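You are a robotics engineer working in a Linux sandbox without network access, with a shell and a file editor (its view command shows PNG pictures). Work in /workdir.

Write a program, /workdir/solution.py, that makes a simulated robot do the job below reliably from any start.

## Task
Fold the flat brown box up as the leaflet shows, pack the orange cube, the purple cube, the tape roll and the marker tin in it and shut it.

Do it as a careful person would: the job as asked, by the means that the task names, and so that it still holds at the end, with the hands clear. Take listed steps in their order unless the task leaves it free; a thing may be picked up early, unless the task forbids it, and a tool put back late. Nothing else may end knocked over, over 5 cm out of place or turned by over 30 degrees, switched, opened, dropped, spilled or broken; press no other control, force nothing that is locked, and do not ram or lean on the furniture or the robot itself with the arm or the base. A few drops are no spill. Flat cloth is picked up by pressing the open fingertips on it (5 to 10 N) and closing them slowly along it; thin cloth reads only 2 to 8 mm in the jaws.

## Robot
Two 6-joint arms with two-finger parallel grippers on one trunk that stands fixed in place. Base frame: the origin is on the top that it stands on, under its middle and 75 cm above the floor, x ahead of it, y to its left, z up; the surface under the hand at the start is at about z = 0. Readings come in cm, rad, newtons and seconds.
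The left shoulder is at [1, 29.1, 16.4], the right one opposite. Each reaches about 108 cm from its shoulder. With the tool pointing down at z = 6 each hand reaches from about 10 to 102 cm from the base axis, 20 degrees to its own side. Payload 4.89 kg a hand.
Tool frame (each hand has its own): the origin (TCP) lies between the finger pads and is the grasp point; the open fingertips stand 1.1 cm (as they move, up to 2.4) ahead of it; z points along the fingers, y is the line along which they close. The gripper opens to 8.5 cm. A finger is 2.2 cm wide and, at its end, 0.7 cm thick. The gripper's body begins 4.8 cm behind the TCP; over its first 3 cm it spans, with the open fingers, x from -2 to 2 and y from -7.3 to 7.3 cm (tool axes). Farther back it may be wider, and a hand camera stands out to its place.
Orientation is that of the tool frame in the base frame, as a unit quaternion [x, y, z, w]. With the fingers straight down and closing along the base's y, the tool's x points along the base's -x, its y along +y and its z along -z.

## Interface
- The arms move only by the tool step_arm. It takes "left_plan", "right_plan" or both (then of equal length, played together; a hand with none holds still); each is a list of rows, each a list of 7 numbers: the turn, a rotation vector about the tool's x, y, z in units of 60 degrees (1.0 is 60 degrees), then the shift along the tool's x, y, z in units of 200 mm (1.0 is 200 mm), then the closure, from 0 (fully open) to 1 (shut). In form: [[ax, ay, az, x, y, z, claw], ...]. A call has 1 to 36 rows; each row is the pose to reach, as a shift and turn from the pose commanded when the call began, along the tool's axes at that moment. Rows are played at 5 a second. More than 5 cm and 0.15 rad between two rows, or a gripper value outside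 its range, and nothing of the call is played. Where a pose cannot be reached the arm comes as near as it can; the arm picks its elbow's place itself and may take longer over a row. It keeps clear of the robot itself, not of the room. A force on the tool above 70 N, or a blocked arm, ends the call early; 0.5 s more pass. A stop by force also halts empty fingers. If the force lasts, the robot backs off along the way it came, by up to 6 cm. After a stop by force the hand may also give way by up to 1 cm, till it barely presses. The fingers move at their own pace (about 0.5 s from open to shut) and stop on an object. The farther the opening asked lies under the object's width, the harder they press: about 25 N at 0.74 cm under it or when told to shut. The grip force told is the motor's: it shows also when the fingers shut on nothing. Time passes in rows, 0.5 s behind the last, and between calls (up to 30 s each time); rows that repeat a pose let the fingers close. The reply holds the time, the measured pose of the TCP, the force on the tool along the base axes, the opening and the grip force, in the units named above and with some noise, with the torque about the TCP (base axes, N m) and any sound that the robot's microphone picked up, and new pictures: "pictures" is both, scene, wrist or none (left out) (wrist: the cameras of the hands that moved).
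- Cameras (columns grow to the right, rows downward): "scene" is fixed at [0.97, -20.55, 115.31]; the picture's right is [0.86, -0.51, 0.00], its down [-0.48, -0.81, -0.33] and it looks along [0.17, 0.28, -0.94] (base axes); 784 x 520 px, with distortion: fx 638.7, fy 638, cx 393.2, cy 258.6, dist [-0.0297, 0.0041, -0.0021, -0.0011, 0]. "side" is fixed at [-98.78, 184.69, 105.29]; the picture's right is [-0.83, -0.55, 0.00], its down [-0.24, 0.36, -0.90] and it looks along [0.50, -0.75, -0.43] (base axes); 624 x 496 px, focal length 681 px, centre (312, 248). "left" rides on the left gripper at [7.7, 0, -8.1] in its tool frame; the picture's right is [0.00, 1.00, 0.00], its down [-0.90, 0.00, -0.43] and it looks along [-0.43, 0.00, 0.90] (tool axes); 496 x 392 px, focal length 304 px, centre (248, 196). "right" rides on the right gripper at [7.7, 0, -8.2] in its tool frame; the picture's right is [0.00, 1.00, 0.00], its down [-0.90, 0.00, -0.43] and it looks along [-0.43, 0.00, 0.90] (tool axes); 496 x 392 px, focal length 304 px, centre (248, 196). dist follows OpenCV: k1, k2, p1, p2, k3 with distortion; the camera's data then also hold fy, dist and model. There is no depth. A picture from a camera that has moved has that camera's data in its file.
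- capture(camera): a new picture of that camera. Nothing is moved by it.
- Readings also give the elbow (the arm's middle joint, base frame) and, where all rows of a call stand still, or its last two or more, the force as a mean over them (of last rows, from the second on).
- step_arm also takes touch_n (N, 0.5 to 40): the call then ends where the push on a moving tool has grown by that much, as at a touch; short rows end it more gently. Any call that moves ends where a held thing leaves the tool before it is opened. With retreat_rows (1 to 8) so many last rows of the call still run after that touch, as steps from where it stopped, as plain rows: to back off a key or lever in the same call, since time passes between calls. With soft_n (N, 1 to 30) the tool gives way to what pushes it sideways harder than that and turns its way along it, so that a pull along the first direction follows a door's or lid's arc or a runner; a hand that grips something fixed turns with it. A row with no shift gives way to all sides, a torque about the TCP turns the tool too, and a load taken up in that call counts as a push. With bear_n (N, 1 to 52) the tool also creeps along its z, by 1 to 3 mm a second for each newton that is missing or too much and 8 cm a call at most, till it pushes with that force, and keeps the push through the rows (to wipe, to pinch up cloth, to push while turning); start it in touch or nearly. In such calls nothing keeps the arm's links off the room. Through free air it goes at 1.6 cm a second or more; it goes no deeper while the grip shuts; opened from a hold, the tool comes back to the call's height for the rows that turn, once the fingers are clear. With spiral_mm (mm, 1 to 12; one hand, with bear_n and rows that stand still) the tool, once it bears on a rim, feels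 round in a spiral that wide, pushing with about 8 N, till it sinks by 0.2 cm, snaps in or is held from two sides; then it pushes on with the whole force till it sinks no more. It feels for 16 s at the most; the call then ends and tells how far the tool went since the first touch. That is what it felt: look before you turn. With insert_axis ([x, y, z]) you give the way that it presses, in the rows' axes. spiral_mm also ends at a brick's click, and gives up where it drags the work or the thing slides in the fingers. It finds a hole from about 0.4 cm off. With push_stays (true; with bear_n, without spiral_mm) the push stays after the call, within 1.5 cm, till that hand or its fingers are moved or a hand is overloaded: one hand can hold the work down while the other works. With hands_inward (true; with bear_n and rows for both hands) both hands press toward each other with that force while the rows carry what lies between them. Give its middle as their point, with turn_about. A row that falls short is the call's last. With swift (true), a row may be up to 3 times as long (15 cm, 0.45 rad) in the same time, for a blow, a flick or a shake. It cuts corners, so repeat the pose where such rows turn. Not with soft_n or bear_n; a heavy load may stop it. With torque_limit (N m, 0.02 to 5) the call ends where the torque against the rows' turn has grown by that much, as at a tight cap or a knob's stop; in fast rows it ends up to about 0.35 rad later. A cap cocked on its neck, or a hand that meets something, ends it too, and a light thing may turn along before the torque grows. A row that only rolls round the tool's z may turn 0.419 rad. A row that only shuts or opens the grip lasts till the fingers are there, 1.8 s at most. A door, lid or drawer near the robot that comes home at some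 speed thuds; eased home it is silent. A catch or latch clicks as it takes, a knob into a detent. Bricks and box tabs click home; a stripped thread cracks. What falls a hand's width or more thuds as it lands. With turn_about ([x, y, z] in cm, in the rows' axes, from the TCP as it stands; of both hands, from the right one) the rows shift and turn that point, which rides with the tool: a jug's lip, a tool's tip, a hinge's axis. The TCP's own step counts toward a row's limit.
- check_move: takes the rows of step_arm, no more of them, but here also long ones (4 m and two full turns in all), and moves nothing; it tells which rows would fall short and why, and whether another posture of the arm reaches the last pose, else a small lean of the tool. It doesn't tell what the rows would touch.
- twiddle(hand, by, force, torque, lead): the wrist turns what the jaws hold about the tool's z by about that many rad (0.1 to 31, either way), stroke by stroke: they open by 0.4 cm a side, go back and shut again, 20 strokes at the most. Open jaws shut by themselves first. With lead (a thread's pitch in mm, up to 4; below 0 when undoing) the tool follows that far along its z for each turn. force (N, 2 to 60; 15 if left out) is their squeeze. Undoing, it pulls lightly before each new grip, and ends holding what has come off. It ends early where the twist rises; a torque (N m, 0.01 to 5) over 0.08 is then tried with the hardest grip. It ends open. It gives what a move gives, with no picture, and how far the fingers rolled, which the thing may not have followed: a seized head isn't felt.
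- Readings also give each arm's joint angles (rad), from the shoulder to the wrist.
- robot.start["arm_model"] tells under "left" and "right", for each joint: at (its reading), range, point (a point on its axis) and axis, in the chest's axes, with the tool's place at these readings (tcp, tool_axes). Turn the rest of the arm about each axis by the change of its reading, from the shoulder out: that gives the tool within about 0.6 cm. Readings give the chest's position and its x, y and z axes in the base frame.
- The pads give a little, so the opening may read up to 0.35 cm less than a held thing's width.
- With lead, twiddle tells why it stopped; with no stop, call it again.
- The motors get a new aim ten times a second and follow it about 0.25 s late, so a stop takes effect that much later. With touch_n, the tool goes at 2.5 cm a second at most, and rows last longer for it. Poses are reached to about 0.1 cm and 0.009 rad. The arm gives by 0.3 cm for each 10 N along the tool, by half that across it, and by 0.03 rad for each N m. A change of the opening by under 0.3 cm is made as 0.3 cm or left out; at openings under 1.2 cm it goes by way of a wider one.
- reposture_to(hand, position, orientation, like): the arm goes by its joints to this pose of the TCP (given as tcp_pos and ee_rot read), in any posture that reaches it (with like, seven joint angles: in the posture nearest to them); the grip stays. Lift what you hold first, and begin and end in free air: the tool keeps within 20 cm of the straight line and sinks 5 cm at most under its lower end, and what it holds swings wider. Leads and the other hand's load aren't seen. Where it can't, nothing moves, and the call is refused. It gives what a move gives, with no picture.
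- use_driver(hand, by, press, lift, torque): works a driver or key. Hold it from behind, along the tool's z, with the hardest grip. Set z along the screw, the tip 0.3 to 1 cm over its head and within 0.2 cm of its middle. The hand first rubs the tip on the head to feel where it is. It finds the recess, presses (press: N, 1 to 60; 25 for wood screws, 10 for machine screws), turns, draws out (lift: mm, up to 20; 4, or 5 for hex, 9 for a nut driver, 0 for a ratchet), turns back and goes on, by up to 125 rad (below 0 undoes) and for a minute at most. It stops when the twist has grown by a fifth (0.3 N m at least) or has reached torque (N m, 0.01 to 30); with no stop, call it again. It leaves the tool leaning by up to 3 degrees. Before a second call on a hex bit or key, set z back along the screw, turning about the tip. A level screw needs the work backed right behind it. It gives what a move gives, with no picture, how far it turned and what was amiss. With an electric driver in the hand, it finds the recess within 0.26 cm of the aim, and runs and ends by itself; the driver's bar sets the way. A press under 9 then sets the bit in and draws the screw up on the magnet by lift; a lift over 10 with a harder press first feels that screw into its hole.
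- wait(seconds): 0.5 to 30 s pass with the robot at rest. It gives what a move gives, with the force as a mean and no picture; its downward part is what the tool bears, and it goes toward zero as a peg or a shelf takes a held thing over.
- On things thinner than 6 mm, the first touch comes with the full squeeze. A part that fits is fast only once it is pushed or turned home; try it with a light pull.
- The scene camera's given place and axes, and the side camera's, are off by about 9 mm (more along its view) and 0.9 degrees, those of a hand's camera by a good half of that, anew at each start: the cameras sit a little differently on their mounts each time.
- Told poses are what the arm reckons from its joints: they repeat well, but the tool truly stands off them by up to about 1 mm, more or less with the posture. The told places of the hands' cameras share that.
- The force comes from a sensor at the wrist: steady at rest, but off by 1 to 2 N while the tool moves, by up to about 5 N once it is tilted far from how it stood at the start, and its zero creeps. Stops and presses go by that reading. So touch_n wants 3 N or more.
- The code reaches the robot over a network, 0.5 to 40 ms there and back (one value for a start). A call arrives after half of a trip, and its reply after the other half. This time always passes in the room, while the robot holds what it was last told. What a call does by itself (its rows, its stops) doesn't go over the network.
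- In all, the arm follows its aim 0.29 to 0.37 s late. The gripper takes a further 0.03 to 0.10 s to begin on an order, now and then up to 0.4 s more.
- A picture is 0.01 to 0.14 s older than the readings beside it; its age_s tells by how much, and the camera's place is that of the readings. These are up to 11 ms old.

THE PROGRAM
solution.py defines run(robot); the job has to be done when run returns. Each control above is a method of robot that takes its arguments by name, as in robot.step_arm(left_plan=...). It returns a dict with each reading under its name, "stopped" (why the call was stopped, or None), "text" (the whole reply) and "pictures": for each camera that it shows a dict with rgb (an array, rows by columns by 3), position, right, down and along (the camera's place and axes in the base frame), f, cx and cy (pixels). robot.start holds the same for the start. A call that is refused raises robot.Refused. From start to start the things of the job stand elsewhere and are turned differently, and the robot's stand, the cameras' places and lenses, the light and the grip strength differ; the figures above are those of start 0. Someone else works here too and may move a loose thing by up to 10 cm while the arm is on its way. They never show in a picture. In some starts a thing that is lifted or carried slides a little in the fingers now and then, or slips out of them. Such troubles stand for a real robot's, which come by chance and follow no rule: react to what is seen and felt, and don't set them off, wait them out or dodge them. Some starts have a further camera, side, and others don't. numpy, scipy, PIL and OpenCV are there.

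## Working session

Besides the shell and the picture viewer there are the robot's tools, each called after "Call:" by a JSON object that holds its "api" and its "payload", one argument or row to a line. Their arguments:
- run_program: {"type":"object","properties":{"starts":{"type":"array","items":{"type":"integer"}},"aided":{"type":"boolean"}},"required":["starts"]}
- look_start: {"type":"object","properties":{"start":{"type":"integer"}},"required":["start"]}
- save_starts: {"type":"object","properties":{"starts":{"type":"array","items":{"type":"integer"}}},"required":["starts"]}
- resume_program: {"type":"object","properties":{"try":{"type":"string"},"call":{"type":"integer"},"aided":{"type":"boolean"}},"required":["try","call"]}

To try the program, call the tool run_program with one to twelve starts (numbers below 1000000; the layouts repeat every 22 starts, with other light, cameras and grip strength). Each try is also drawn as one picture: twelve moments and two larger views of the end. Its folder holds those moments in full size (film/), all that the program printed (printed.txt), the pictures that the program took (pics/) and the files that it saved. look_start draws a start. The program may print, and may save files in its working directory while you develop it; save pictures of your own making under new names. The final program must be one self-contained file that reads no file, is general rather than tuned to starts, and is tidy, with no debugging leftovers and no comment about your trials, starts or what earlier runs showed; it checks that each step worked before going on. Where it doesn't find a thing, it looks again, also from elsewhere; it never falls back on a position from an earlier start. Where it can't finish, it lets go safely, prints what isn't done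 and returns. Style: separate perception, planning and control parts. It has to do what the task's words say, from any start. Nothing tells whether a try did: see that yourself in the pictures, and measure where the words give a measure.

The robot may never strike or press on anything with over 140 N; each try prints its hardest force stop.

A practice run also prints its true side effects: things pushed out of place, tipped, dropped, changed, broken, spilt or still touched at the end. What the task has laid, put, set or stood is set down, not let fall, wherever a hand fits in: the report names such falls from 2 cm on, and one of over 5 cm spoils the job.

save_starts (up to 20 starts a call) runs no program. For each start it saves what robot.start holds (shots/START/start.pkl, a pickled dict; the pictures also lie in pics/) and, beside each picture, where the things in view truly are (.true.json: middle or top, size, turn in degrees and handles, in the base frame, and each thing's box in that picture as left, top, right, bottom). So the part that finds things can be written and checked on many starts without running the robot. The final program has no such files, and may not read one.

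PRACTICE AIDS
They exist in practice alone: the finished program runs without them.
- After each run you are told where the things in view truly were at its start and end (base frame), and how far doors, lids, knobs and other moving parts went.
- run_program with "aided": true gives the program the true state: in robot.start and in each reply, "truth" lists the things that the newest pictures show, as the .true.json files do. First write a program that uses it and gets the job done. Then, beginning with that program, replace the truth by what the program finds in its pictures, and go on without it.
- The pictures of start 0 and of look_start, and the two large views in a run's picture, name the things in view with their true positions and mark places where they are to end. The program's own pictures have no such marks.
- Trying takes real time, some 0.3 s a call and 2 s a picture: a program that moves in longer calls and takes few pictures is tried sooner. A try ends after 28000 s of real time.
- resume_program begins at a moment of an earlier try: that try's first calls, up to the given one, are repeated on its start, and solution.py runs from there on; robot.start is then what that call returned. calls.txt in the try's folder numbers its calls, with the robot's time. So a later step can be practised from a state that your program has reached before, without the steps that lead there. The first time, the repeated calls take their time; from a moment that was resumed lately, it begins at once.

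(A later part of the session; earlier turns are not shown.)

```bash
cd /workdir; cat src/70_job.py; cat dev/cl.py; cat dev/lg.py
```

```text
# ======================================================================================
# The job
# ======================================================================================
# Two rounds of survey poses for the left hand: x, y, the camera's side, and the wrist's lean toward the robot.
SURVEYS = [[(30, 25, 0, 0), (38, 30, 180, 10), (28, 48, 90, 0), (26, 62, 90, 0), (30, 60, 0, 0), (24, 22, 270, 0)],
           [(30, 15, 45, 0), (34, 18, 180, 15), (36, 35, 0, 0), (40, 55, 180, 5), (22, 72, 0, 0), (30, 45, 270, 0)]]
SURVEY_HEIGHT = 42.0

# For each stroke, the crease angles that it should leave, then those that it leaves when it goes wrong halfway.
OUTCOMES = {**{name: [{name: 84}] for name in SIDES + EARS},
            "inner": [{"front": 47, "rim": 2, "inner": 23}, {"front": 0, "rim": 2, "inner": 65}],
            "roll": [{"front": 90, "rim": 90, "inner": 90}, {"front": 60, "rim": 30, "inner": 70}],
            "flap": [{"flap": 60}],
            **{name: [LET_GO, {"back": 0, "lid": 50}] for name in WINGS},
            "shut": [{"back": 90, "lid": 90}, {"back": 70, "lid": 50}]}


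class Job(Folder, Packer):
    """The steps of the job, each checked and repeated if it did not work."""

    def survey(self):
        """Looks over the table and finds the things of the job."""
        arms, scene, eyes = self.arms, self.scene, self.eyes
        for hand in HANDS:
            arms.follow(hand, way_up(hand, arms.pose(hand), SURVEY_HEIGHT + 2), step=2.0)
        for spots in SURVEYS:
            sights = []
            for hand, (x, y, facing, lean) in product(HANDS, spots):
                side = -MIRROR[hand]
                if arms.travel(scene, hand, pose((x, side * y, SURVEY_HEIGHT), upright(side * facing, lean, 180)), 0.0):
                    sights.append(eyes.look(hand))
            if eyes.find_furniture(sights):
                break
        else:
            raise Failed("the flat box, its leaflet and the tray were not all found")
        unseen = [name for name in GOODS if not eyes.find_good(sights, name, scene.tray, 16)]
        for name in unseen:
            self.search(name, scene.tray)
        blank = apply(scene.box, box_points(scene.angles)[::4])
        for hand, again in product(HANDS, (False, True)):
            with suppress(Failed):
                sights.append(eyes.look(self.view(blank, (34, 40), [hand], again)))
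        if not eyes.find_furniture(sights):
            self.inspect()

    def work(self, todo, stroke_for, act, claw=1.0):
        """Makes strokes, and looks at what each did, until `todo` names none."""
        angles, trouble = self.scene.angles, "it does not stay folded"
        for _ in range(len(todo()) + 5):
            if not todo():
                break
            before, name = dict(angles), todo()[0]
            try:
                plan = self.take_up(lambda: [stroke_for(each, angles) for each in todo()], claw)
                name = plan.stroke.name
                act(plan)
            except Failed as error:
                trouble = error
                if isinstance(error, FellShort):
                    self.scene.trust /= 2
                print('RETRY', error)
                self.back_off()
            outcomes = OUTCOMES[name]
            self.inspect(*outcomes, *[{key: before[key] for key in outcome} for outcome in outcomes[:1]])
        if todo():
            raise Failed(f"{todo()[0]}: {trouble}")
        self.scene.trust = 1.0

    def fold_body(self):
        self.work(lambda: self.unfolded(SIDES), flap_stroke, lambda plan: self.fold_flap(plan, 6.0))
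        self.work(lambda: self.unfolded(EARS), ear_stroke, self.fold_ear)
        self.work(lambda: ["inner"] * len(self.unfolded(["front"], 30)), flap_stroke, self.raise_front)
        self.work(lambda: ["roll"] * bool(self.unfolded(["front", "rim"], 80)), roll_stroke, self.roll_inner)

    def fold_lid(self):
        self.work(lambda: self.unfolded(["flap"], 40), flap_stroke, lambda plan: self.fold_flap(plan, 3.0))
        self.scene.slack_wing = choose_slack_wing(self.scene)
        print('slack', self.scene.slack_wing)
        chosen = choose_lid_grip(self.scene)
        stroke_for = lambda name, angles: lid_stroke(name, angles, *([] if stands_up(angles) else chosen))
        self.work(lambda: self.unfolded(WINGS, SLACK_WING), stroke_for, self.fold_back_and_wings,
                  claw_for(RIDING_WIDTH))

    def pack(self):
        scene = self.scene
        for _ in range(12):
            if not scene.goods:
                self.count_goods()
            if not scene.goods:
                break
            name = next(name for name in GOODS if name in scene.goods)
            near = scene.goods[name]
            try:
                plan = self.make_room(lambda: [pack_stroke(scene, name)])
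                print('pack', name, plan.hand, round(plan.room, 1), round(plan.score, 1), 't', round(self.arms.reply['time_s']))
                self.take(plan)
                self.put(plan)
            except Failed as error:
                print('RETRY', error)
                near = next((self.arms.pose(hand) for hand in HANDS if self.arms.carrying[hand]), near)
                self.back_off()
                self.search(name, planar(*near[:2, 3], 0))
        if len(scene.packed) < len(GOODS):
            raise Failed("not in the box: " + ", ".join(name for name in GOODS if name not in scene.packed))

    def close(self):
        is_open = lambda: bool(self.unfolded(["back"], 75) or slope(self.scene.angles) < 172)
        self.work(lambda: ["shut"] * is_open(), shut_stroke, self.shut, STRADDLING_CLAW)


def run(robot):
    arms, scene = Arms(robot), Scene()
    job = Job(arms, scene, Eyes(robot, arms, scene))
    steps = [("find the things", job.survey), ("fold the box's walls", job.fold_body), ("fold its lid", job.fold_lid),
             ("pack the goods", job.pack), ("shut the box", job.close)]
    for done, (_, step) in enumerate(steps):
        try:
            step()
        except Exception as error:  # whatever ends the job, the hands let go first
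            print('TRACE', __import__('traceback').format_exc())
            with suppress(Failed):
                job.back_off()
            print(f"Stopped, because {error}. Not done:", "; ".join(name for name, _ in steps[done:]))
            return
    print("The box is folded, packed and shut.")
import pickle,sys,numpy as np
np.set_printoptions(precision=1,suppress=True,linewidth=220)
C=pickle.load(open(f'/workdir/runs/{sys.argv[1]}/calls.pkl','rb')); a,b=map(int,sys.argv[2:4])
for n,name,k,r in C:
    if a<=n<=b:
        print(n,name[:4],round(r['time_s'],1),{x[:5]:(np.round(y,1) if not isinstance(y,(bool,str)) else y) for x,y in k.items() if x not in('insert_axis','push_stays')},*[f"| {h[0]} p{np.array(r[h+'_tcp_pos'])} F{np.array(r[h+'_contact_force'])} w{r[h+'_grip_width']} g{r[h+'_gripper_force']}" for h in('left','right')],(r['stopped'] or '')[:60],r.get('heard',''))
import pickle,sys,cv2,numpy as np
# lg.py run  -> list ; lg.py run out cols scale idx...
L=pickle.load(open(f'/workdir/runs/{sys.argv[1]}/log.pkl','rb'))
if len(sys.argv)==2: print(' '.join(f"{i}:{e['tag'].replace(' ','_')}/{e['hand'][0]}" for i,e in enumerate(L))); sys.exit()
cols,sc=int(sys.argv[3]),float(sys.argv[4]); ims=[]
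for i in map(int,sys.argv[5:]):
    e=L[i]; im=cv2.imdecode(e['pic']['rgb'],1)[...,::-1].copy(); im=cv2.resize(im,(int(496*sc),int(392*sc)),interpolation=cv2.INTER_CUBIC if sc>1 else cv2.INTER_AREA)
    im=np.clip(im.astype(float)*min(2.0,235/np.percentile(im,99)),0,255).astype(np.uint8)
    cv2.putText(im,f"{i} {e['tag']} {e['hand']}",(4,14),0,0.5,(0,255,255),1); ims.append(im)
ims+=[0*ims[0]]*(-len(ims)%cols)
cv2.imwrite(f'/workdir/view/{sys.argv[2]}.png',np.vstack([np.hstack(ims[k:k+cols]) for k in range(0,len(ims),cols)]))
```

```bash
cd /workdir; cat src/50_control.py; sed -n 268,318p src/60_folder.py
```

```text
# ======================================================================================
# Control
# ======================================================================================
CEILING = 17.0  # goods are carried under this height where that can be done


class Arms:
    """Moves the hands by poses in the base frame and keeps track of what they were told."""
    MAX_ROWS = 36

    def __init__(self, robot):
        self.robot, self.reply = robot, robot.start
        self.aim = {hand: self.pose(hand) for hand in HANDS}
        self.claw = {hand: round(claw_for(self.width(hand)), 1) for hand in HANDS}
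        self.pressing = {hand: 0.0 for hand in HANDS}
        self.carrying = {hand: False for hand in HANDS}
        self.clicks = 0

    def note(self, reply):
        self.reply, self.clicks = reply, self.clicks + str(reply.get("heard")).count("click")

    def pose(self, hand):
        return pose(self.reply[hand + "_tcp_pos"], Rotation.from_quat(self.reply[hand + "_ee_rot"]).as_matrix())

    def joints(self, hand):
        return np.delete(self.reply[hand + "_joint angles"], 2)

    def force(self, hand):
        return np.array(self.reply[hand + "_contact_force"])

    def width(self, hand):
        return self.reply[hand + "_grip_width"]

    def tip(self, hand):
        return apply(self.pose(hand), [0, 0, tip_ahead(self.claw[hand])])

    def balls(self, hand):
        return balls_of(hand, self.joints(hand), claw_for(self.width(hand)))

    def squeeze(self, hand):
        return self.reply[hand + "_gripper_force"]

    def encode(self, hand, rows):
        moves = np.linalg.inv(self.aim[hand]) @ np.array([T for T, _ in rows])
        turns = Rotation.from_matrix(moves[:, :3, :3]).as_rotvec() / (np.pi / 3)
        return np.column_stack([turns, moves[:, :3, 3] / 20, [claw for _, claw in rows]]).tolist()

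    def play(self, hand, rows, partner=(), **options):
        """Plays rows of (pose, claw), with as many `partner` rows for the other hand if they are given.
        Returns whether a touch that was asked for ended them."""
        hitches = 0
        while rows:
            turned = [gap(self.aim[hand], T)[1] > 2.8 for T, _ in rows[:self.MAX_ROWS]] + [True]
            part = rows[:turned.index(True)]
            plans = {hand + "_plan": self.encode(hand, part)}
            if partner:
                plans[other(hand) + "_plan"] = self.encode(other(hand), partner[-len(rows):][:len(part)])
            try:
                self.note(self.robot.step_arm(**plans, **options))
            except self.robot.Refused as refusal:
                raise Failed(f"a move was refused ({refusal})") from None
            stopped = self.reply["stopped"] or "out of reach" * ("out of reach" in self.reply["text"])
            print('STOP', stopped, self.joints("left"), self.joints("right")) if stopped and "as much as was asked" not in stopped else None
            row = re.search(r"row (\d+)", stopped)
            done = min(int(row[1]), len(part)) if row else len(part)
            self.aim[hand], self.claw[hand] = part[done - 1]
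            if partner:
                self.aim[other(hand)] = partner[done - 1 - len(rows)][0]
            self.pressing[hand], rows = options.get("bear_n", 0.0), rows[done:]
            if not stopped:
                continue
            self.aim[hand], hitches, helper = self.pose(hand), hitches + 1, other(hand)
            if partner and stopped == "out of reach":
                self.aim[helper] = self.pose(helper)
            if f"({helper} hand)" in stopped and self.pressing[helper] and hitches < 4:
                self.aim[helper] = self.pose(helper)
                self.press(helper, 0.8 * self.pressing[helper])
            elif "as much as was asked" in stopped or ("touch_n" in options and "passed its limit" in stopped):
                return True
            elif stopped == "out of reach":
                raise FellShort(f"the {hand} hand did not reach its pose")
            elif "left the tool" not in stopped or self.carrying[hand] or hitches > 8:
                raise Failed(f"the {hand} hand's move ended early ({stopped})")
            rows, partner = self.bridge(self.aim[hand], self.claw[hand], *part[done - 1], 2.0) + rows, ()
        return False

    @staticmethod
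    def bridge(start, start_claw, goal, claw, step):
        """The rows of a straight line, at most `step` cm each."""
        distance, angle = gap(start, goal)
        count = int(max(distance / step, angle / min(0.13, 0.06 * step + 0.02))) + 1
        return [(blend(start, goal, k / count), float(start_claw + (claw - start_claw) * k / count))
                for k in range(1, count + 1)]

    def follow(self, hand, poses, claw=None, step=4.0, settle=0, **options):
        """Goes through poses in straight lines and stands for `settle` rows."""
        rows = [(self.aim[hand], self.claw[hand])]
        for target in zip(poses, np.broadcast_to(self.claw[hand] if claw is None else claw, len(poses))):
            rows += self.bridge(*rows[-1], *target, step)
        return self.play(hand, rows[1:] + rows[-1:] * settle, **options)

    def shift(self, hand, by, **options):
        return self.follow(hand, [shifted(self.aim[hand], by)], **options)

    def feel(self, hand, by, force=4.0, step=0.12):
        """Moves slowly until the hand touches something; returns whether it did."""
        return self.shift(hand, by, step=step, touch_n=force)

    def grip(self, hand, claw):
        self.play(hand, [(self.aim[hand], claw)] * 3)

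    def wait(self, seconds):
        self.note(self.robot.wait(seconds=seconds))

    def press(self, hand, force):
        """Bears straight down on what is under the fingertips and keeps doing so while the other hand works.
        As the arm gives it also pushes sideways, so it then yields to that side."""
        options = dict(bear_n=force, push_stays=True, insert_axis=(-Z @ self.aim[hand][:3, :3]).tolist())
        self.play(hand, [(self.aim[hand], self.claw[hand])] * 10, **options)
        yielded = shifted(self.aim[hand], 0.02 * self.force(hand) * [1, 1, 0])
        self.play(hand, [(yielded, self.claw[hand])] * 4, **options)
        self.aim[hand] = self.pose(hand)

    def withdraw(self, hand, by):
        """Moves off from a contact, then takes the measured pose as the aim."""
        sunk = -0.035 * self.pressing[hand] * Z
        self.aim[hand] = shifted(self.aim[hand], sunk)
        with suppress(FellShort):
            self.shift(hand, np.asarray(by) - sunk, step=2.0)
        self.aim[hand] = self.pose(hand)

    def travel(self, scene, hand, goal, claw):
        """Takes a hand through free space to a pose, or to joint angles. Returns False if no way is free."""
        start, neighbour = self.joints(hand), self.balls(other(hand))
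        end = goal if goal.ndim == 1 else joints_for(hand, goal)
        claws = {claw_for(self.width(hand))} if self.carrying[hand] else {self.claw[hand], claw}
        room_at = lambda q: np.min([clearance(scene, hand, q, c, neighbour) for c in claws], axis=0)
        low_room_at = lambda q: np.minimum(room_at(q), CEILING - tcp_for(hand, q)[..., 2, 3])
        rules = [(low_room_at, 2.0)] * self.carrying[hand] + [(room_at, 2.3), (room_at, 1.2)]
        ways = (find_route(rule, start, end, margin) for rule, margin in rules if rule(end) > 0)
        way = next(filter(None, ways), None)
        if way is None:
            return False
        dense = tcp_for(hand, np.concatenate([joint_line(a, b, 0.008) for a, b in zip(way, way[1:])]))
        self.aim[hand] = last = self.pose(hand)
        rows = []
        for k, T in enumerate(dense):
            distance, angle = gap(last, T)
            if distance > 3.0 or angle > 0.11 or k == len(dense) - 1:
                rows.append((T, claw))
                last = T
        try:
            self.play(hand, rows + rows[-1:])
        except FellShort:
            return False
        self.aim[hand] = self.pose(hand)
        return True


        else:
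            start = self.find_edge(hand, R, flap, plan.offset, start)
            edge = apply(np.linalg.inv(self.scene.box) @ self.arms.aim[hand], [0, 0, tip_ahead(1.0)])
        swept = [(flap.length - 0.45) * (heading(deg) - heading(start)) for deg in np.arange(start, 101, 5)]
        point = lambda deg: pressing_point(flap, plan.offset, deg)
        self.trace(hand, [edge + out * flap.outward + up * Z for out, up, _ in swept]
                   + [point(deg) for deg in np.linspace(100, peak, 7)], R)
        self.arms.wait(hold)
        self.eyes.check(self.scene, 'peak', hand)
        clear = flap_point(flap, plan.offset, 4.0 if name == "inner" else 3.0, flap.length - 1.0)
        self.trace(hand, [point(deg) for deg in (peak - 20, 100)] + [clear, clear + 5 * Z], R, step=1.5)
        self.scene.angles[name] = 0.55 * peak

    def fold_ear(self, plan):
        hand, name, R = plan.hand, plan.stroke.name, plan.work[0][:3, :3]
        self.pin(other(hand), plan.helps[0])
        path = ear_path(name, self.scene.angles, R, 16)
        self.trace(hand, path[:1], R, step=2.0, settle=1)
        if self.trace(hand, path[1:], R, touch_n=12.0):
            raise Failed("the ear is caught")
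        self.arms.wait(2.5)
        self.scene.angles[name] = 84
        self.eyes.check(self.scene, 'peak', hand)
        self.trace(hand, [*path[-2:7:-1], path[8] + 6 * Z], R, step=1.5)

    def raise_front(self, plan):
        """Bends the inner wall up, takes it between the fingers and pulls the front wall up by it."""
        hand, R = plan.hand, plan.work[0][:3, :3]
        self.fold_flap(plan, 0.5)
        self.arms.press(other(hand), 25.0)
        self.trace(hand, [(0, -16.2, 9), (0, -16.2, 2.3)], R, 0.25, step=2.0)
        self.trace(hand, [(0, -15.55, 2.3)], R, 1.0, step=0.15, settle=2)
        self.eyes.check(self.scene, 'pinched', hand)
        if self.arms.width(hand) < 0.12:
            raise Failed("the inner wall is not between the fingers")
        arc = [(0, -9.9 - 5.65 * cos, 2.3 + 5.65 * sin) for cos, sin, _ in map(heading, np.linspace(0, 91, 14))]
        self.trace(hand, arc, R)
        self.arms.wait(2.0)
        self.trace(hand, [(0, -11.0, 7.8), (0, -12.5, 8), (0, -12.5, 13)], R, [1.0, 0.1, 0.1], step=1.0)
        self.scene.angles.update(front=47, inner=23)

    def roll_inner(self, plan):
        """Pushes the inner wall over the ears, pinches it to the front wall and presses its tabs home."""
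        arms, hand, helper, x, R = self.arms, plan.hand, other(plan.hand), plan.offset, plan.work[0][:3, :3]
        clicks = arms.clicks
        self.pin(helper, plan.helps[0])
        self.trace(hand, [(x, -17, 7.5)], R, step=2.0)
        arc = [(x, -10.2 + 3.4 * sin - 0.5 * cos, 5.6 + 3.0 * cos + 0.3 * sin)
               for cos, sin, _ in map(heading, range(15, 96, 10))]
        self.trace(hand, [(x, -12, 8), (x, -10.7, 8.4), *arc], R)
        self.eyes.check(self.scene, 'arc', hand)
```

```bash
cd /workdir; sed -n 1,360p src/40_strokes.py
```

```text
# ======================================================================================
# Planning: the strokes that fold the box, in the box's frame
# ======================================================================================
# A role is one hand's share in a stroke: alternative rows of key poses, each with its room toward
# the box and its cost. A helper's `beside` names the worker's key poses that it has to keep clear of.
# A role that `presses` needs the table under its last pose. The arm's links have to miss the stroke's `tall` blocks,
# or those that the role gives for each key pose. A variant's `errand` holds the balls of an arm that is busy
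# elsewhere on the table, and that the box must leave room for.
Role = namedtuple("Role", "poses claw rooms costs beside presses tall", defaults=[False, None])
Variant = namedtuple("Variant", "offset work helps hands errand", defaults=[HANDS, None])
Stroke = namedtuple("Stroke", "name variants points tall")
Flap = namedtuple("Flap", "crease outward length offsets pins")  # pins: along the crease and behind it

SIGN = {"right": 1.0, "left": -1.0}
FLAPS = {"right side": Flap(9.4 * X, X, 5.0, (0, -5, 5), [(0, 16), (-5, 16), (5, 16)]),
         "left side": Flap(-9.4 * X, -X, 5.0, (0, -5, 5), [(0, 16), (-5, 16), (5, 16)]),
         "inner": Flap(-15.2 * Y, -Y, 5.15, (0,), [(0, 18.5), (0, 22)]),
         "flap": Flap(33.7 * Y, Y, 4.0, (0, -5, 5), [(0, 15), (-6, 15), (6, 15), (-6, 11), (6, 11)])}
# Card springs back by about 0.4.
PEAKS = {"side": 152, "ear": 145, "inner": 115, "flap": 112, "wing": 155, "slack wing": 130}
HELD = {"back": 47, "lid": 28, "flap": 172}  # the creases while a hand holds the lid
LET_GO = {"back": 43, "lid": 23, "flap": 104}
SAGGED = {"back": 41, "lid": 18}  # some minutes later
LID_PANELS = ("lid", "flap", "right wing", "left wing")
WALL_CLAW = claw_for(3.4)
FINGER = 0.63  # from the tool's axis to the outer face of the shut fingers
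RIM_Y, RIM_Z = -9.55, 5.3
FLOOR_PINS = [(0, -3, CARD), (0, -5.5, CARD), (-5, -4, CARD), (5, -4, CARD)]
SLOTS = np.array([(x, y, CARD) for y in (-3.6, 3.8) for x in (-3.8, 3.8)])
RIDING_WIDTH = 6.4
LID_GRIP = 14.8  # how far from its crease the fingertips hold the lid
# Taking the lid: its slope, the fingertip's depth under its edge, the wrist's lean, and the fingers' opening.
SQUEEZING = [(120, 0.8, 25, 3.0), (108, 0.8, 12, 3.0), (98, 1.0, 0, 3.0), (92, 1.5, 0, 2.8), (90, 2.1, 0, 2.4),
             (90, 2.9, 0, 1.6), (90, 18.7 - LID_GRIP, 0, 1.1), (89.7, 18.7 - LID_GRIP, 0, 1.0)]


def orientations(facings, leans=(), towards=(), cost=1.0):
    """Orientations with their costs."""
    tilts = [(0, 0)] + list(product(leans, towards))
    return [(upright(facing, lean, toward), cost * lean / 20) for lean, toward in tilts for facing in facings]


PIN_TURNS = orientations(range(0, 360, 45), (12, 24), range(0, 360, 45), 0.5)


def make_role(rows, claw=1.0, beside=None, shapes=(), touching=()):
    """A role from pairs of key poses and cost. Those that would hit the box in one of `shapes` are left out."""
    poses, costs = np.array([poses for poses, _ in rows]), np.array([cost for _, cost in rows])
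    blocks = [block for angles in shapes for name, block in raised_blocks(angles).items() if name not in touching]
    gaps = (blocks_distance(gripper_balls(poses, claw), blocks) - RADII[GRIPPER]).min(-1)
    rooms = gaps.min(-1) + 1.2
    free = (rooms > 0) & (gaps[:, 0] > 0.3)
    return Role(poses[free], claw, rooms[free], costs[free], beside)


def tips_at(points, R, claw=1.0):
    return [at_tip(point, R, claw) for point in points]


def pin_role(points, shapes, beside, touching=(), turns=PIN_TURNS):
    """Pressing on the box with the shut fingers."""
    rows = [(tips_at([np.add(p, 7 * Z), p], R), cost) for p in points for R, cost in turns]
    return make_role(rows, 1.0, beside, shapes, touching)._replace(presses=True)


def tall_blocks(shapes):
    return [(T, half) for angles in shapes for T, half in raised_blocks(angles).values() if T[2, 3] > 7.0]


def make_stroke(name, variants, shapes, sway=(np.eye(4),)):
    """`shapes` are the crease angles that the box goes through, `sway` the ways it may shift meanwhile."""
    points = np.concatenate([apply(T, box_points(angles)) for angles in shapes for T in sway])
    return Stroke(name, variants, points, tall_blocks(shapes))


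def flap_point(flap, offset, out, z):
    """The place `out` beyond a flap's crease and `offset` along it."""
    return flap.crease + np.cross(Z, flap.outward) * offset + flap.outward * out + Z * z


def pressing_point(flap, offset, deg):
    """Where the shut fingertips hold a flap folded by this angle."""
    reach, (cos, sin, _) = flap.length - 1.0, heading(deg)
    return flap_point(flap, offset, reach * cos + CARD / 2 * sin + FINGER, reach * sin + CARD / 2 * (1 - cos))


def flap_stroke(name, angles):
    """Lifts a flat flap by its edge and folds it over. The inner wall then draws the front wall up."""
    flap, peak = FLAPS[name], PEAKS[name.split()[-1]]
    along = np.degrees(np.arctan2(*flap.outward[1::-1])) + np.array([90, -90])
    shapes = [{**angles, name: deg} for deg in (0, 15, 60, 100, peak)]
    shapes += [{**angles, "front": deg} for deg in (15, 45, 90) if name == "inner"]
    variants = []
    for offset in flap.offsets:
        tips = [flap_point(flap, offset, flap.length + 1.5, z) for z in (8, 0)] + [pressing_point(flap, offset, peak)]
        tips += [flap_point(flap, offset, 3.0, flap.length + 4.0)] + [(0, -11, 13), (0, -9.9, 8)] * (name == "inner")
        work = make_role([(tips_at(tips, R), cost + abs(offset) / 20)
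                          for R, cost in orientations(along, (10,), along, 2)])
        pins = [flap_point(flap, at, -back, CARD) for at, back in flap.pins if at == offset or name == "flap"]
        variants.append(Variant(offset, work, [pin_role(pins, shapes, range(len(tips)))]))
    return make_stroke(name, variants, shapes)


def ear_signs(name):
    return SIGN[name.split()[0]], 1.0 if "back" in name else -1.0


def ear_path(name, angles, R, count):
    """The fingertips' way round an ear's crease, from outside the side wall."""
    (sx, sy), radius, peak = ear_signs(name), 4.6, PEAKS["ear"]
    crease_x = 9.4 + 3.0 * heading(angles[PANELS[name].parent])[0]
    normal = heading(peak) * [sx, sy, 0]
    half = 1.1 * abs(normal @ R[:, 0]) + FINGER * abs(normal @ R[:, 1]) + CARD / 2 + 2.2 * max(normal @ R[:, 2], 0)
    sweep = np.radians(np.linspace(-35, peak - np.degrees(np.arcsin(half / radius)), count))
    return np.column_stack([sx * (crease_x - radius * np.sin(sweep)), sy * (9.55 + radius * np.cos(sweep)),
                            np.full(count, 2.0)])


def ear_stroke(name, angles):
    """Sweeps an ear inward. The wrist may only lean outward: fingers that overhang the ear would jam it."""
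    sx, sy = ear_signs(name)
    shapes = [{**angles, name: deg} for deg in (0, 45, 90)]
    rows, outward = [], np.degrees(np.arctan2(sy, sx))
    for R, cost in orientations(range(0, 360, 45), (9, 20), outward + np.array([-45, 0, 45]), 2):
        tips = ear_path(name, angles, R, 3)
        rows.append((tips_at([tips[0] + 7 * Z, *tips, tips[1] + 6 * Z], R), cost))
    pins = [(x * sx, y * sy, CARD) for x, y in [(-5, 0), (0, -5), (5, -5), (-5, -5)]]
    return make_stroke(name, [Variant(0, make_role(rows), [pin_role(pins, shapes, range(5))])], shapes)


def roll_stroke(name, angles):
    """Rolls the inner wall over the ears and pinches it, while the other hand presses its tabs home."""
    shapes = [angles, {**angles, "front": 90, "inner": 30}]
    variants = []
    for x in (5, -5):
        tips = [(x, -19, 12), (x, -17, 7.5), (x, -6.8, 5.8), (x, RIM_Y, 2.0)]
        work = make_role([(tips_at(tips, R), cost) for R, cost in orientations((0, 180), (10,), (0, 180), 2)], 0.6)
        pin = pin_role([(-0.6 * x, 5, CARD), (-x, 3, CARD)], shapes, (0, 2, 3))
        press = pin_role([(-1.2 * x, RIM_Y, RIM_Z)], (), (3,),
                         turns=orientations(range(0, 360, 45), (10,), (0, 180), 2))
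        variants.append(Variant(x, work, [pin, press]))
    return make_stroke(name, variants, shapes)


def stands_up(angles):
    return angles["back"] > 10


def behind_lid(angles, deg, depth):
    """A point just behind the lid, `depth` under its far edge, with the lid pushed from rest to this slope.
    A back wall that has been raised before takes its share of the turn."""
    back = angles["back"] + 0.45 * (deg - slope(angles)) * stands_up(angles)
    below = np.interp(deg, [75, 90], [0, 1]) * (heading(deg)[0] * Y + (heading(deg)[1] - 1) * Z) + Z
    edge = apply(panel_frame("lid", {"back": back, "lid": deg - back}), [0, 33.7, CARD / 2])
    return edge + 0.2 * Y - depth * below


def slope(angles):
    """The lid's angle against the table."""
    return angles["back"] + angles["lid"]


def riding_pose(R, point, lean, width=RIDING_WIDTH):
    """The pose with the inner edge of the rear fingertip at a point and the wrist leaning back."""
    R, rear = turn(-X, lean) @ R, np.sign(R[1, 1])
    return at_tip(point + 0.35 * rear * R[:, 1], R, claw_for(width), rear)


def swing(angles):
    """The slope that the lid needs before the fingers can close over its flap."""
    return 120 if angles["flap"] < 85 else 92


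def riding_way(angles):
    """The rear fingertip's places, and the leans, that swing the lid up."""
    start, end = slope(angles), swing(angles)
    degs, lifted = np.linspace(start, end, int(abs(end - start)) // 4 + 2), max(start, 40)
    first = np.interp(start, [0, 8, 30], [0.1, 1.0, 1.8])
    depths = np.interp(degs, [lifted, (lifted + end) / 2, end], [first, 1.2, 0.8])
    points = np.array([behind_lid(angles, deg, depth) for deg, depth in zip(degs, depths)])
    return points, np.interp(degs, [end - 40, end], [10, 25])


def squeezing_poses(R, x, angles):
    """The poses in which the fingers close over the flap of the lid that they have swung up."""
    return [riding_pose(R, behind_lid(angles, min(deg, swing(angles)), depth) + x * X, lean, width)
            for deg, depth, lean, width in SQUEEZING]


def holding_pose(R, x, angles, lean):
    """The pose of a hand that took the upright lid with orientation R, `x` from its middle."""
    return at_tip(apply(panel_frame("lid", angles), [x, 15 + LID_GRIP, CARD]), turn(-X, lean) @ R)


def raising_pose(R, x, back, squeeze=0.0):
    """The hand leans against the lid's crease, which would otherwise give in place of the back wall's.
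    The weaker its grip, the more it has to."""
    angles = {"back": back, "lid": 90 - back + np.interp(back, [0, 50, 82], [0, 2, 4])}
    return holding_pose(R, x, angles, np.interp(back, [30, 82], [0, np.interp(squeeze, [13, 32], [20, 14])]))


LID_GRIPS = [(x, R, cost + abs(x) / 3) for x in (0, -2, 2)
             for R, cost in orientations((0, 180), (10, 20), (0, 180), 0.6)]


def lid_stroke(name, angles, hands=HANDS, grips=LID_GRIPS):
    """Swings the lid up, takes hold of it and stands the back wall up by it. A lid that has to be taken
    once more is taken in a way that lets the other hand fold the named wing on the spot."""
    slopes = [deg for deg in (10, 45, 105, 120) if slope(angles) < deg <= swing(angles)]
    shapes = [angles, {**angles, **HELD}] + [{**angles, "back": back, "lid": 90 - back} for back in (0, 90)]
    shapes += [{**angles, "lid": deg - angles["back"]} for deg in slopes]
    (points, leans), variants = riding_way(angles), []
    keys = [(points[0] + [0, 3, 8], leans[0]), (points[0] + [0, 3, 0.5], leans[0])]
    keys += [(points[i], leans[i]) for i in (len(points) // 2, -1)]
    helps = [pin_role(FLOOR_PINS, shapes, (0, 3, 4, 5, 6, 7))]
    if stands_up(angles):
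        helps.append(wing_role(name, {**angles, **HELD}))
    for x in dict.fromkeys(grip[0] for grip in grips):
        rows = [([riding_pose(R, point + x * X, lean) for point, lean in keys] + [squeezing_poses(R, x, angles)[2]]
                 + [raising_pose(R, x, 0), raising_pose(R, x, 82), holding_pose(R, x, HELD, 90 - slope(HELD))], cost)
                for at, R, cost in grips if at == x]
        variants.append(Variant(x, make_role(rows, 0.5), helps, hands))
    return make_stroke(name, variants, shapes)


FINGER_CORNERS = np.array([(x, side * y, z) for x in (-1.1, 1.1) for side in (-1, 1)
                           for y, z in ((FINGER, 0), (1.2, -0.7), (1.2, -1.6))])
HELD_AXES = turn(-X, 90 - slope(HELD))  # from the upright lid to the held one
HELD_GRIP = apply(panel_frame("lid", HELD), [0, 15 + LID_GRIP, CARD])


def wing_point(sign, R, deg):
    """Where the shut fingertips hold a wing of the held lid at an angle.
    Their inner corner bears on it far from its crease, where the push twists the lid least."""
    along, normal = heading(-deg) * [sign, 1, 0], heading(90 - deg) * [sign, 1, 0]
    corners = FINGER_CORNERS @ R.T @ HELD_AXES
    bearing = np.exp(-corners @ (normal + np.interp(deg, [30, 90], [0.5, 0.25]) * along) / 0.2)
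    reach = np.interp(deg, [45, 80, 115, 140], [3.3, 2.5, 2.5, 3.0]) - bearing @ (corners @ along) / bearing.sum()
    offset = [8.85 * sign, 0.15, -0.3] + reach * along + (CARD / 2 - (corners @ normal).min()) * normal
    return HELD_GRIP + HELD_AXES @ offset


def wing_role(name, angles):
    sign = SIGN[name.split()[0]]
    turns = orientations(range(0, 360, 45), (15, 30, 45), [270 + sign * deg for deg in (0, 40, 80, 110)], 0.4)
    turns = [(HELD_AXES @ R, cost) for R, cost in turns]
    paths = [([wing_point(sign, R, deg) for deg in (-25, 30, 90, PEAKS["wing"])], R, cost) for R, cost in turns]
    rows = [(tips_at([tips[0] + 6 * Z, *tips], R), cost) for tips, R, cost in paths]
    return make_role(rows, 1.0, (-1,), [angles], (name,))


def wing_stroke(name, angles, holder, hold):
    """Folds a wing while the other hand holds the lid in the pose `hold`. The box sways meanwhile."""
    variant = Variant(0, make_role([([hold], 0.0)]), [wing_role(name, angles)], (holder,))
    return make_stroke(name, [variant], [angles, {**angles, **LET_GO}], [hinge(HELD_GRIP, Z, deg) for deg in (-4, 4)])


def grasp_poses(name, places, facings, lean):
    """Poses above a good in these places, at it, and halfway.
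    The wrist leans about the line on which the fingers close."""
    good, (cos, sin, _) = GOODS[name], heading(abs(lean))
    depth = (good.height / 2 - 0.35 - 1.1 * sin) / cos
    turns = [upright(facing, lean, facing) for facing in facings]
    poses = np.array([at_tip(place + good.height / 2 * Z + depth * R[:, 2], R, claw_for(good.width))
                      for place in places for R in turns])
    return np.stack([shifted(poses, 9 * Z), poses, shifted(poses, 4.5 * Z)], 1)


def pack_stroke(scene, name):
    """Sets a good down in the box. A variant's offset is the pair of poses in which its hand takes the good up."""
    good, lying, variants = GOODS[name], scene.goods[name], []
    around = replace(scene, goods={key: T for key, T in scene.goods.items() if key != name})
    slots = [slot for slot in SLOTS if goods_distance(slot, scene.packed) > good.radius + 0.5]
    for hand, lean in product(HANDS, (0, 12, -12, 22, -22)):
        picks = grasp_poses(name, [lying[:3, 3]], yaw_of(lying) + np.arange(0, 360, good.period), lean)
        rooms, balls = arm_room(around, hand, picks, claw_for(good.width + 2.5))
        rooms, beside_box = rooms.min(1), np.nan_to_num((scene.box_distance(balls) - BULK).min((1, 2)))
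        best = np.argmax(np.minimum(rooms, AMPLE) + np.clip(beside_box, -1, 2) - 99 * (rooms <= 0))
        if rooms[best] > 0 and slots:
            rows = [(keys, abs(lean) / 5 / good.height) for keys in grasp_poses(name, slots, range(0, 360, 15), lean)]
            role = make_role(rows, claw_for(good.width + 1.2), None, [scene.angles])
            beside = (goods_distance(gripper_balls(role.poses, role.claw), scene.packed) - RADII[GRIPPER]).min((1, 2))
            role = role._replace(rooms=np.minimum(np.minimum(role.rooms, beside + 0.8), rooms[best] + 0.5))
            variants.append(Variant(picks[best], role, [], (hand,), balls[best]))
    return make_stroke(name, variants, [scene.angles])


# The lid stays shut only if a wing rubs on its side wall, but such a wing would land on that wall. So one wing is
# left slack, and while one finger pushes the lid, the hand rolls until the other finger presses that wing in.
# Stages: the back wall's and the lid's angle, how far above the lid's crease the finger pushes, and the hand's roll.
# The back wall has to stand before the wings come over its ears, so it is first pushed upright by itself.
STANDING = [(60, 30, -1.0, 0), (75, 15, -1.0, 0), (90, 0, -1.0, 0)]
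TUCKING = [(68, 22, -1.0, 0), (46, 40, -1.0, 0), (50, 35, 1.3, 0), (73, 36, 3.2, 0), (78, 38, 3.5, 0),
           (78, 38, 3.5, 58), (90, 44, 4.5, 58), (90, 52, 5.2, 55), (90, 58, 5.8, 0)]
SHUTTING = [TUCKING[-1], (90, 66, 6.5, 0), (90, 80, 13, 0), (90, 91, 14, 0)]
STRADDLING_CLAW = claw_for(4.6)
FIRM_WING, SLACK_WING = 88, 71  # the angles that they are left at


def shutting_pose(R, x, back, lid, reach, roll):
    """The pose with the inner fingertip on the lid's outside, `x` from its middle and `reach` from its crease."""
    frame, side = panel_frame("lid", {"back": back, "lid": lid}), np.sign(x)
    R = R @ turn(Z, side * roll)
    corner = R[:, :2] @ (np.tanh(8 * R[:, :2].T @ -frame[:3, 2]) * [1.1, 0.35])
    corner[0] = R[0, :2] @ [1.1, -0.35 * side]  # the corner that it rolls on must not drag the box sideways
    T = at_tip(apply(frame, [x, 15.0 + reach, 0]) + corner, R, STRADDLING_CLAW, -side)
    return shifted(T, max(0.8 - apply(T, [0, side * 3.0, tip_ahead(STRADDLING_CLAW)])[2], 0) * Z)


def shutting_way(R, x, stages):
    return np.array([shutting_pose(R, x, *stage) for a, b in zip(stages, stages[1:]) for stage in np.linspace(a, b, 5)])


def standing_way(R, x, angles):
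    """The hand's way down behind the lid, from there to its crease, and on till the back wall stands.
    It comes in high enough to pass over the tray's rim."""
    back, edge = min(angles["back"], 60), apply(panel_frame("lid", angles), [0, 33.7, 0])
    pushed = shutting_way(R, x, [(back, 90 - back, -1.0, 0), *STANDING])
    near = shifted(pushed[0], [0, 2.0, TRAY_RIM + 0.5])
    behind = shifted(near, max(edge[1] + 4.5 - near[1, 3], 2.0) * Y)
    return np.array([shifted(behind, 7 * Z), behind, near, *pushed])


def shut_stroke(name, angles):
    """Pushes the lid over from behind, on the side of its slack wing. The other hand presses on the front wall
    until that wing is in, and then stands before it as a fence."""
    passed = [(50, 31), (65, 20), (88, 23), *(stage[:2] for stage in TUCKING[-4:]), (90, 76), (90, 90)]
    shapes = [angles] + [{**angles, "back": back, "lid": lid} for back, lid in passed]
    side = SIGN[min(WINGS, key=angles.get).split()[0]]
    x, rows = 6.0 * side, []
    for lean, outward in ((21, 45), (26, 35), (26, 55)):
        R = upright(90, lean, 90 - side * outward)
        poses = [*standing_way(R, x, angles)[[0, 1, 3, -1]],
                 *(shutting_pose(R, x, *stage) for stage in [*TUCKING[-4:], SHUTTING[-1]])]
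        rows.append((poses, (lean - 21) / 20))
    pin = pin_role([(share * x, RIM_Y, RIM_Z) for share in (1, 0.3, -0.5)], shapes[:8], range(8),
                   ["front", "rim", "inner", *EARS])
    fence = [(tips_at([(x, -13.0, 9), (x, -9.95 - (FINGER_CORNERS @ R[1]).max(), 2.5)], R), cost)
             for R, cost in orientations(range(0, 360, 45), (15, 28), (225, 270, 315), 0.3)]
    stages = [shapes[:1]] * 2 + [shapes[1:2], shapes[2:4]] + [[shape] for shape in shapes[4:8] + shapes[-1:]]
    work = make_role(rows, STRADDLING_CLAW)._replace(tall=[tall_blocks(each) for each in stages])
    fence = make_role(fence, 1.0, (7, 8), shapes[7:])._replace(tall=[tall_blocks(shapes[7:])] * 2)
    return make_stroke(name, [Variant(x, work, [pin, fence])], shapes)


# ======================================================================================
# Planning: which hand does what
# ======================================================================================
Plan = namedtuple("Plan", "score room stroke hand offset work helps")
AMPLE = 3.0  # more room than this is no gain


def arm_room(scene, hand, poses, claw, tall=()):
    """The room around an arm in these poses, and its balls. `tall` are blocks that its links must miss."""
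    q = joints_for(hand, poses)
    balls = balls_of(hand, q, claw)
    room = np.minimum.reduce([own_clearance(hand, q, balls),
                              (scene.furniture_distance(balls[..., 3:, :]) - GIRTH[3:]).min(-1),
                              (blocks_distance(balls[..., ~GRIPPER, :], tall) - BULK[~GRIPPER]).min(-1)])
    return np.nan_to_num(room, nan=-99.0), balls
```

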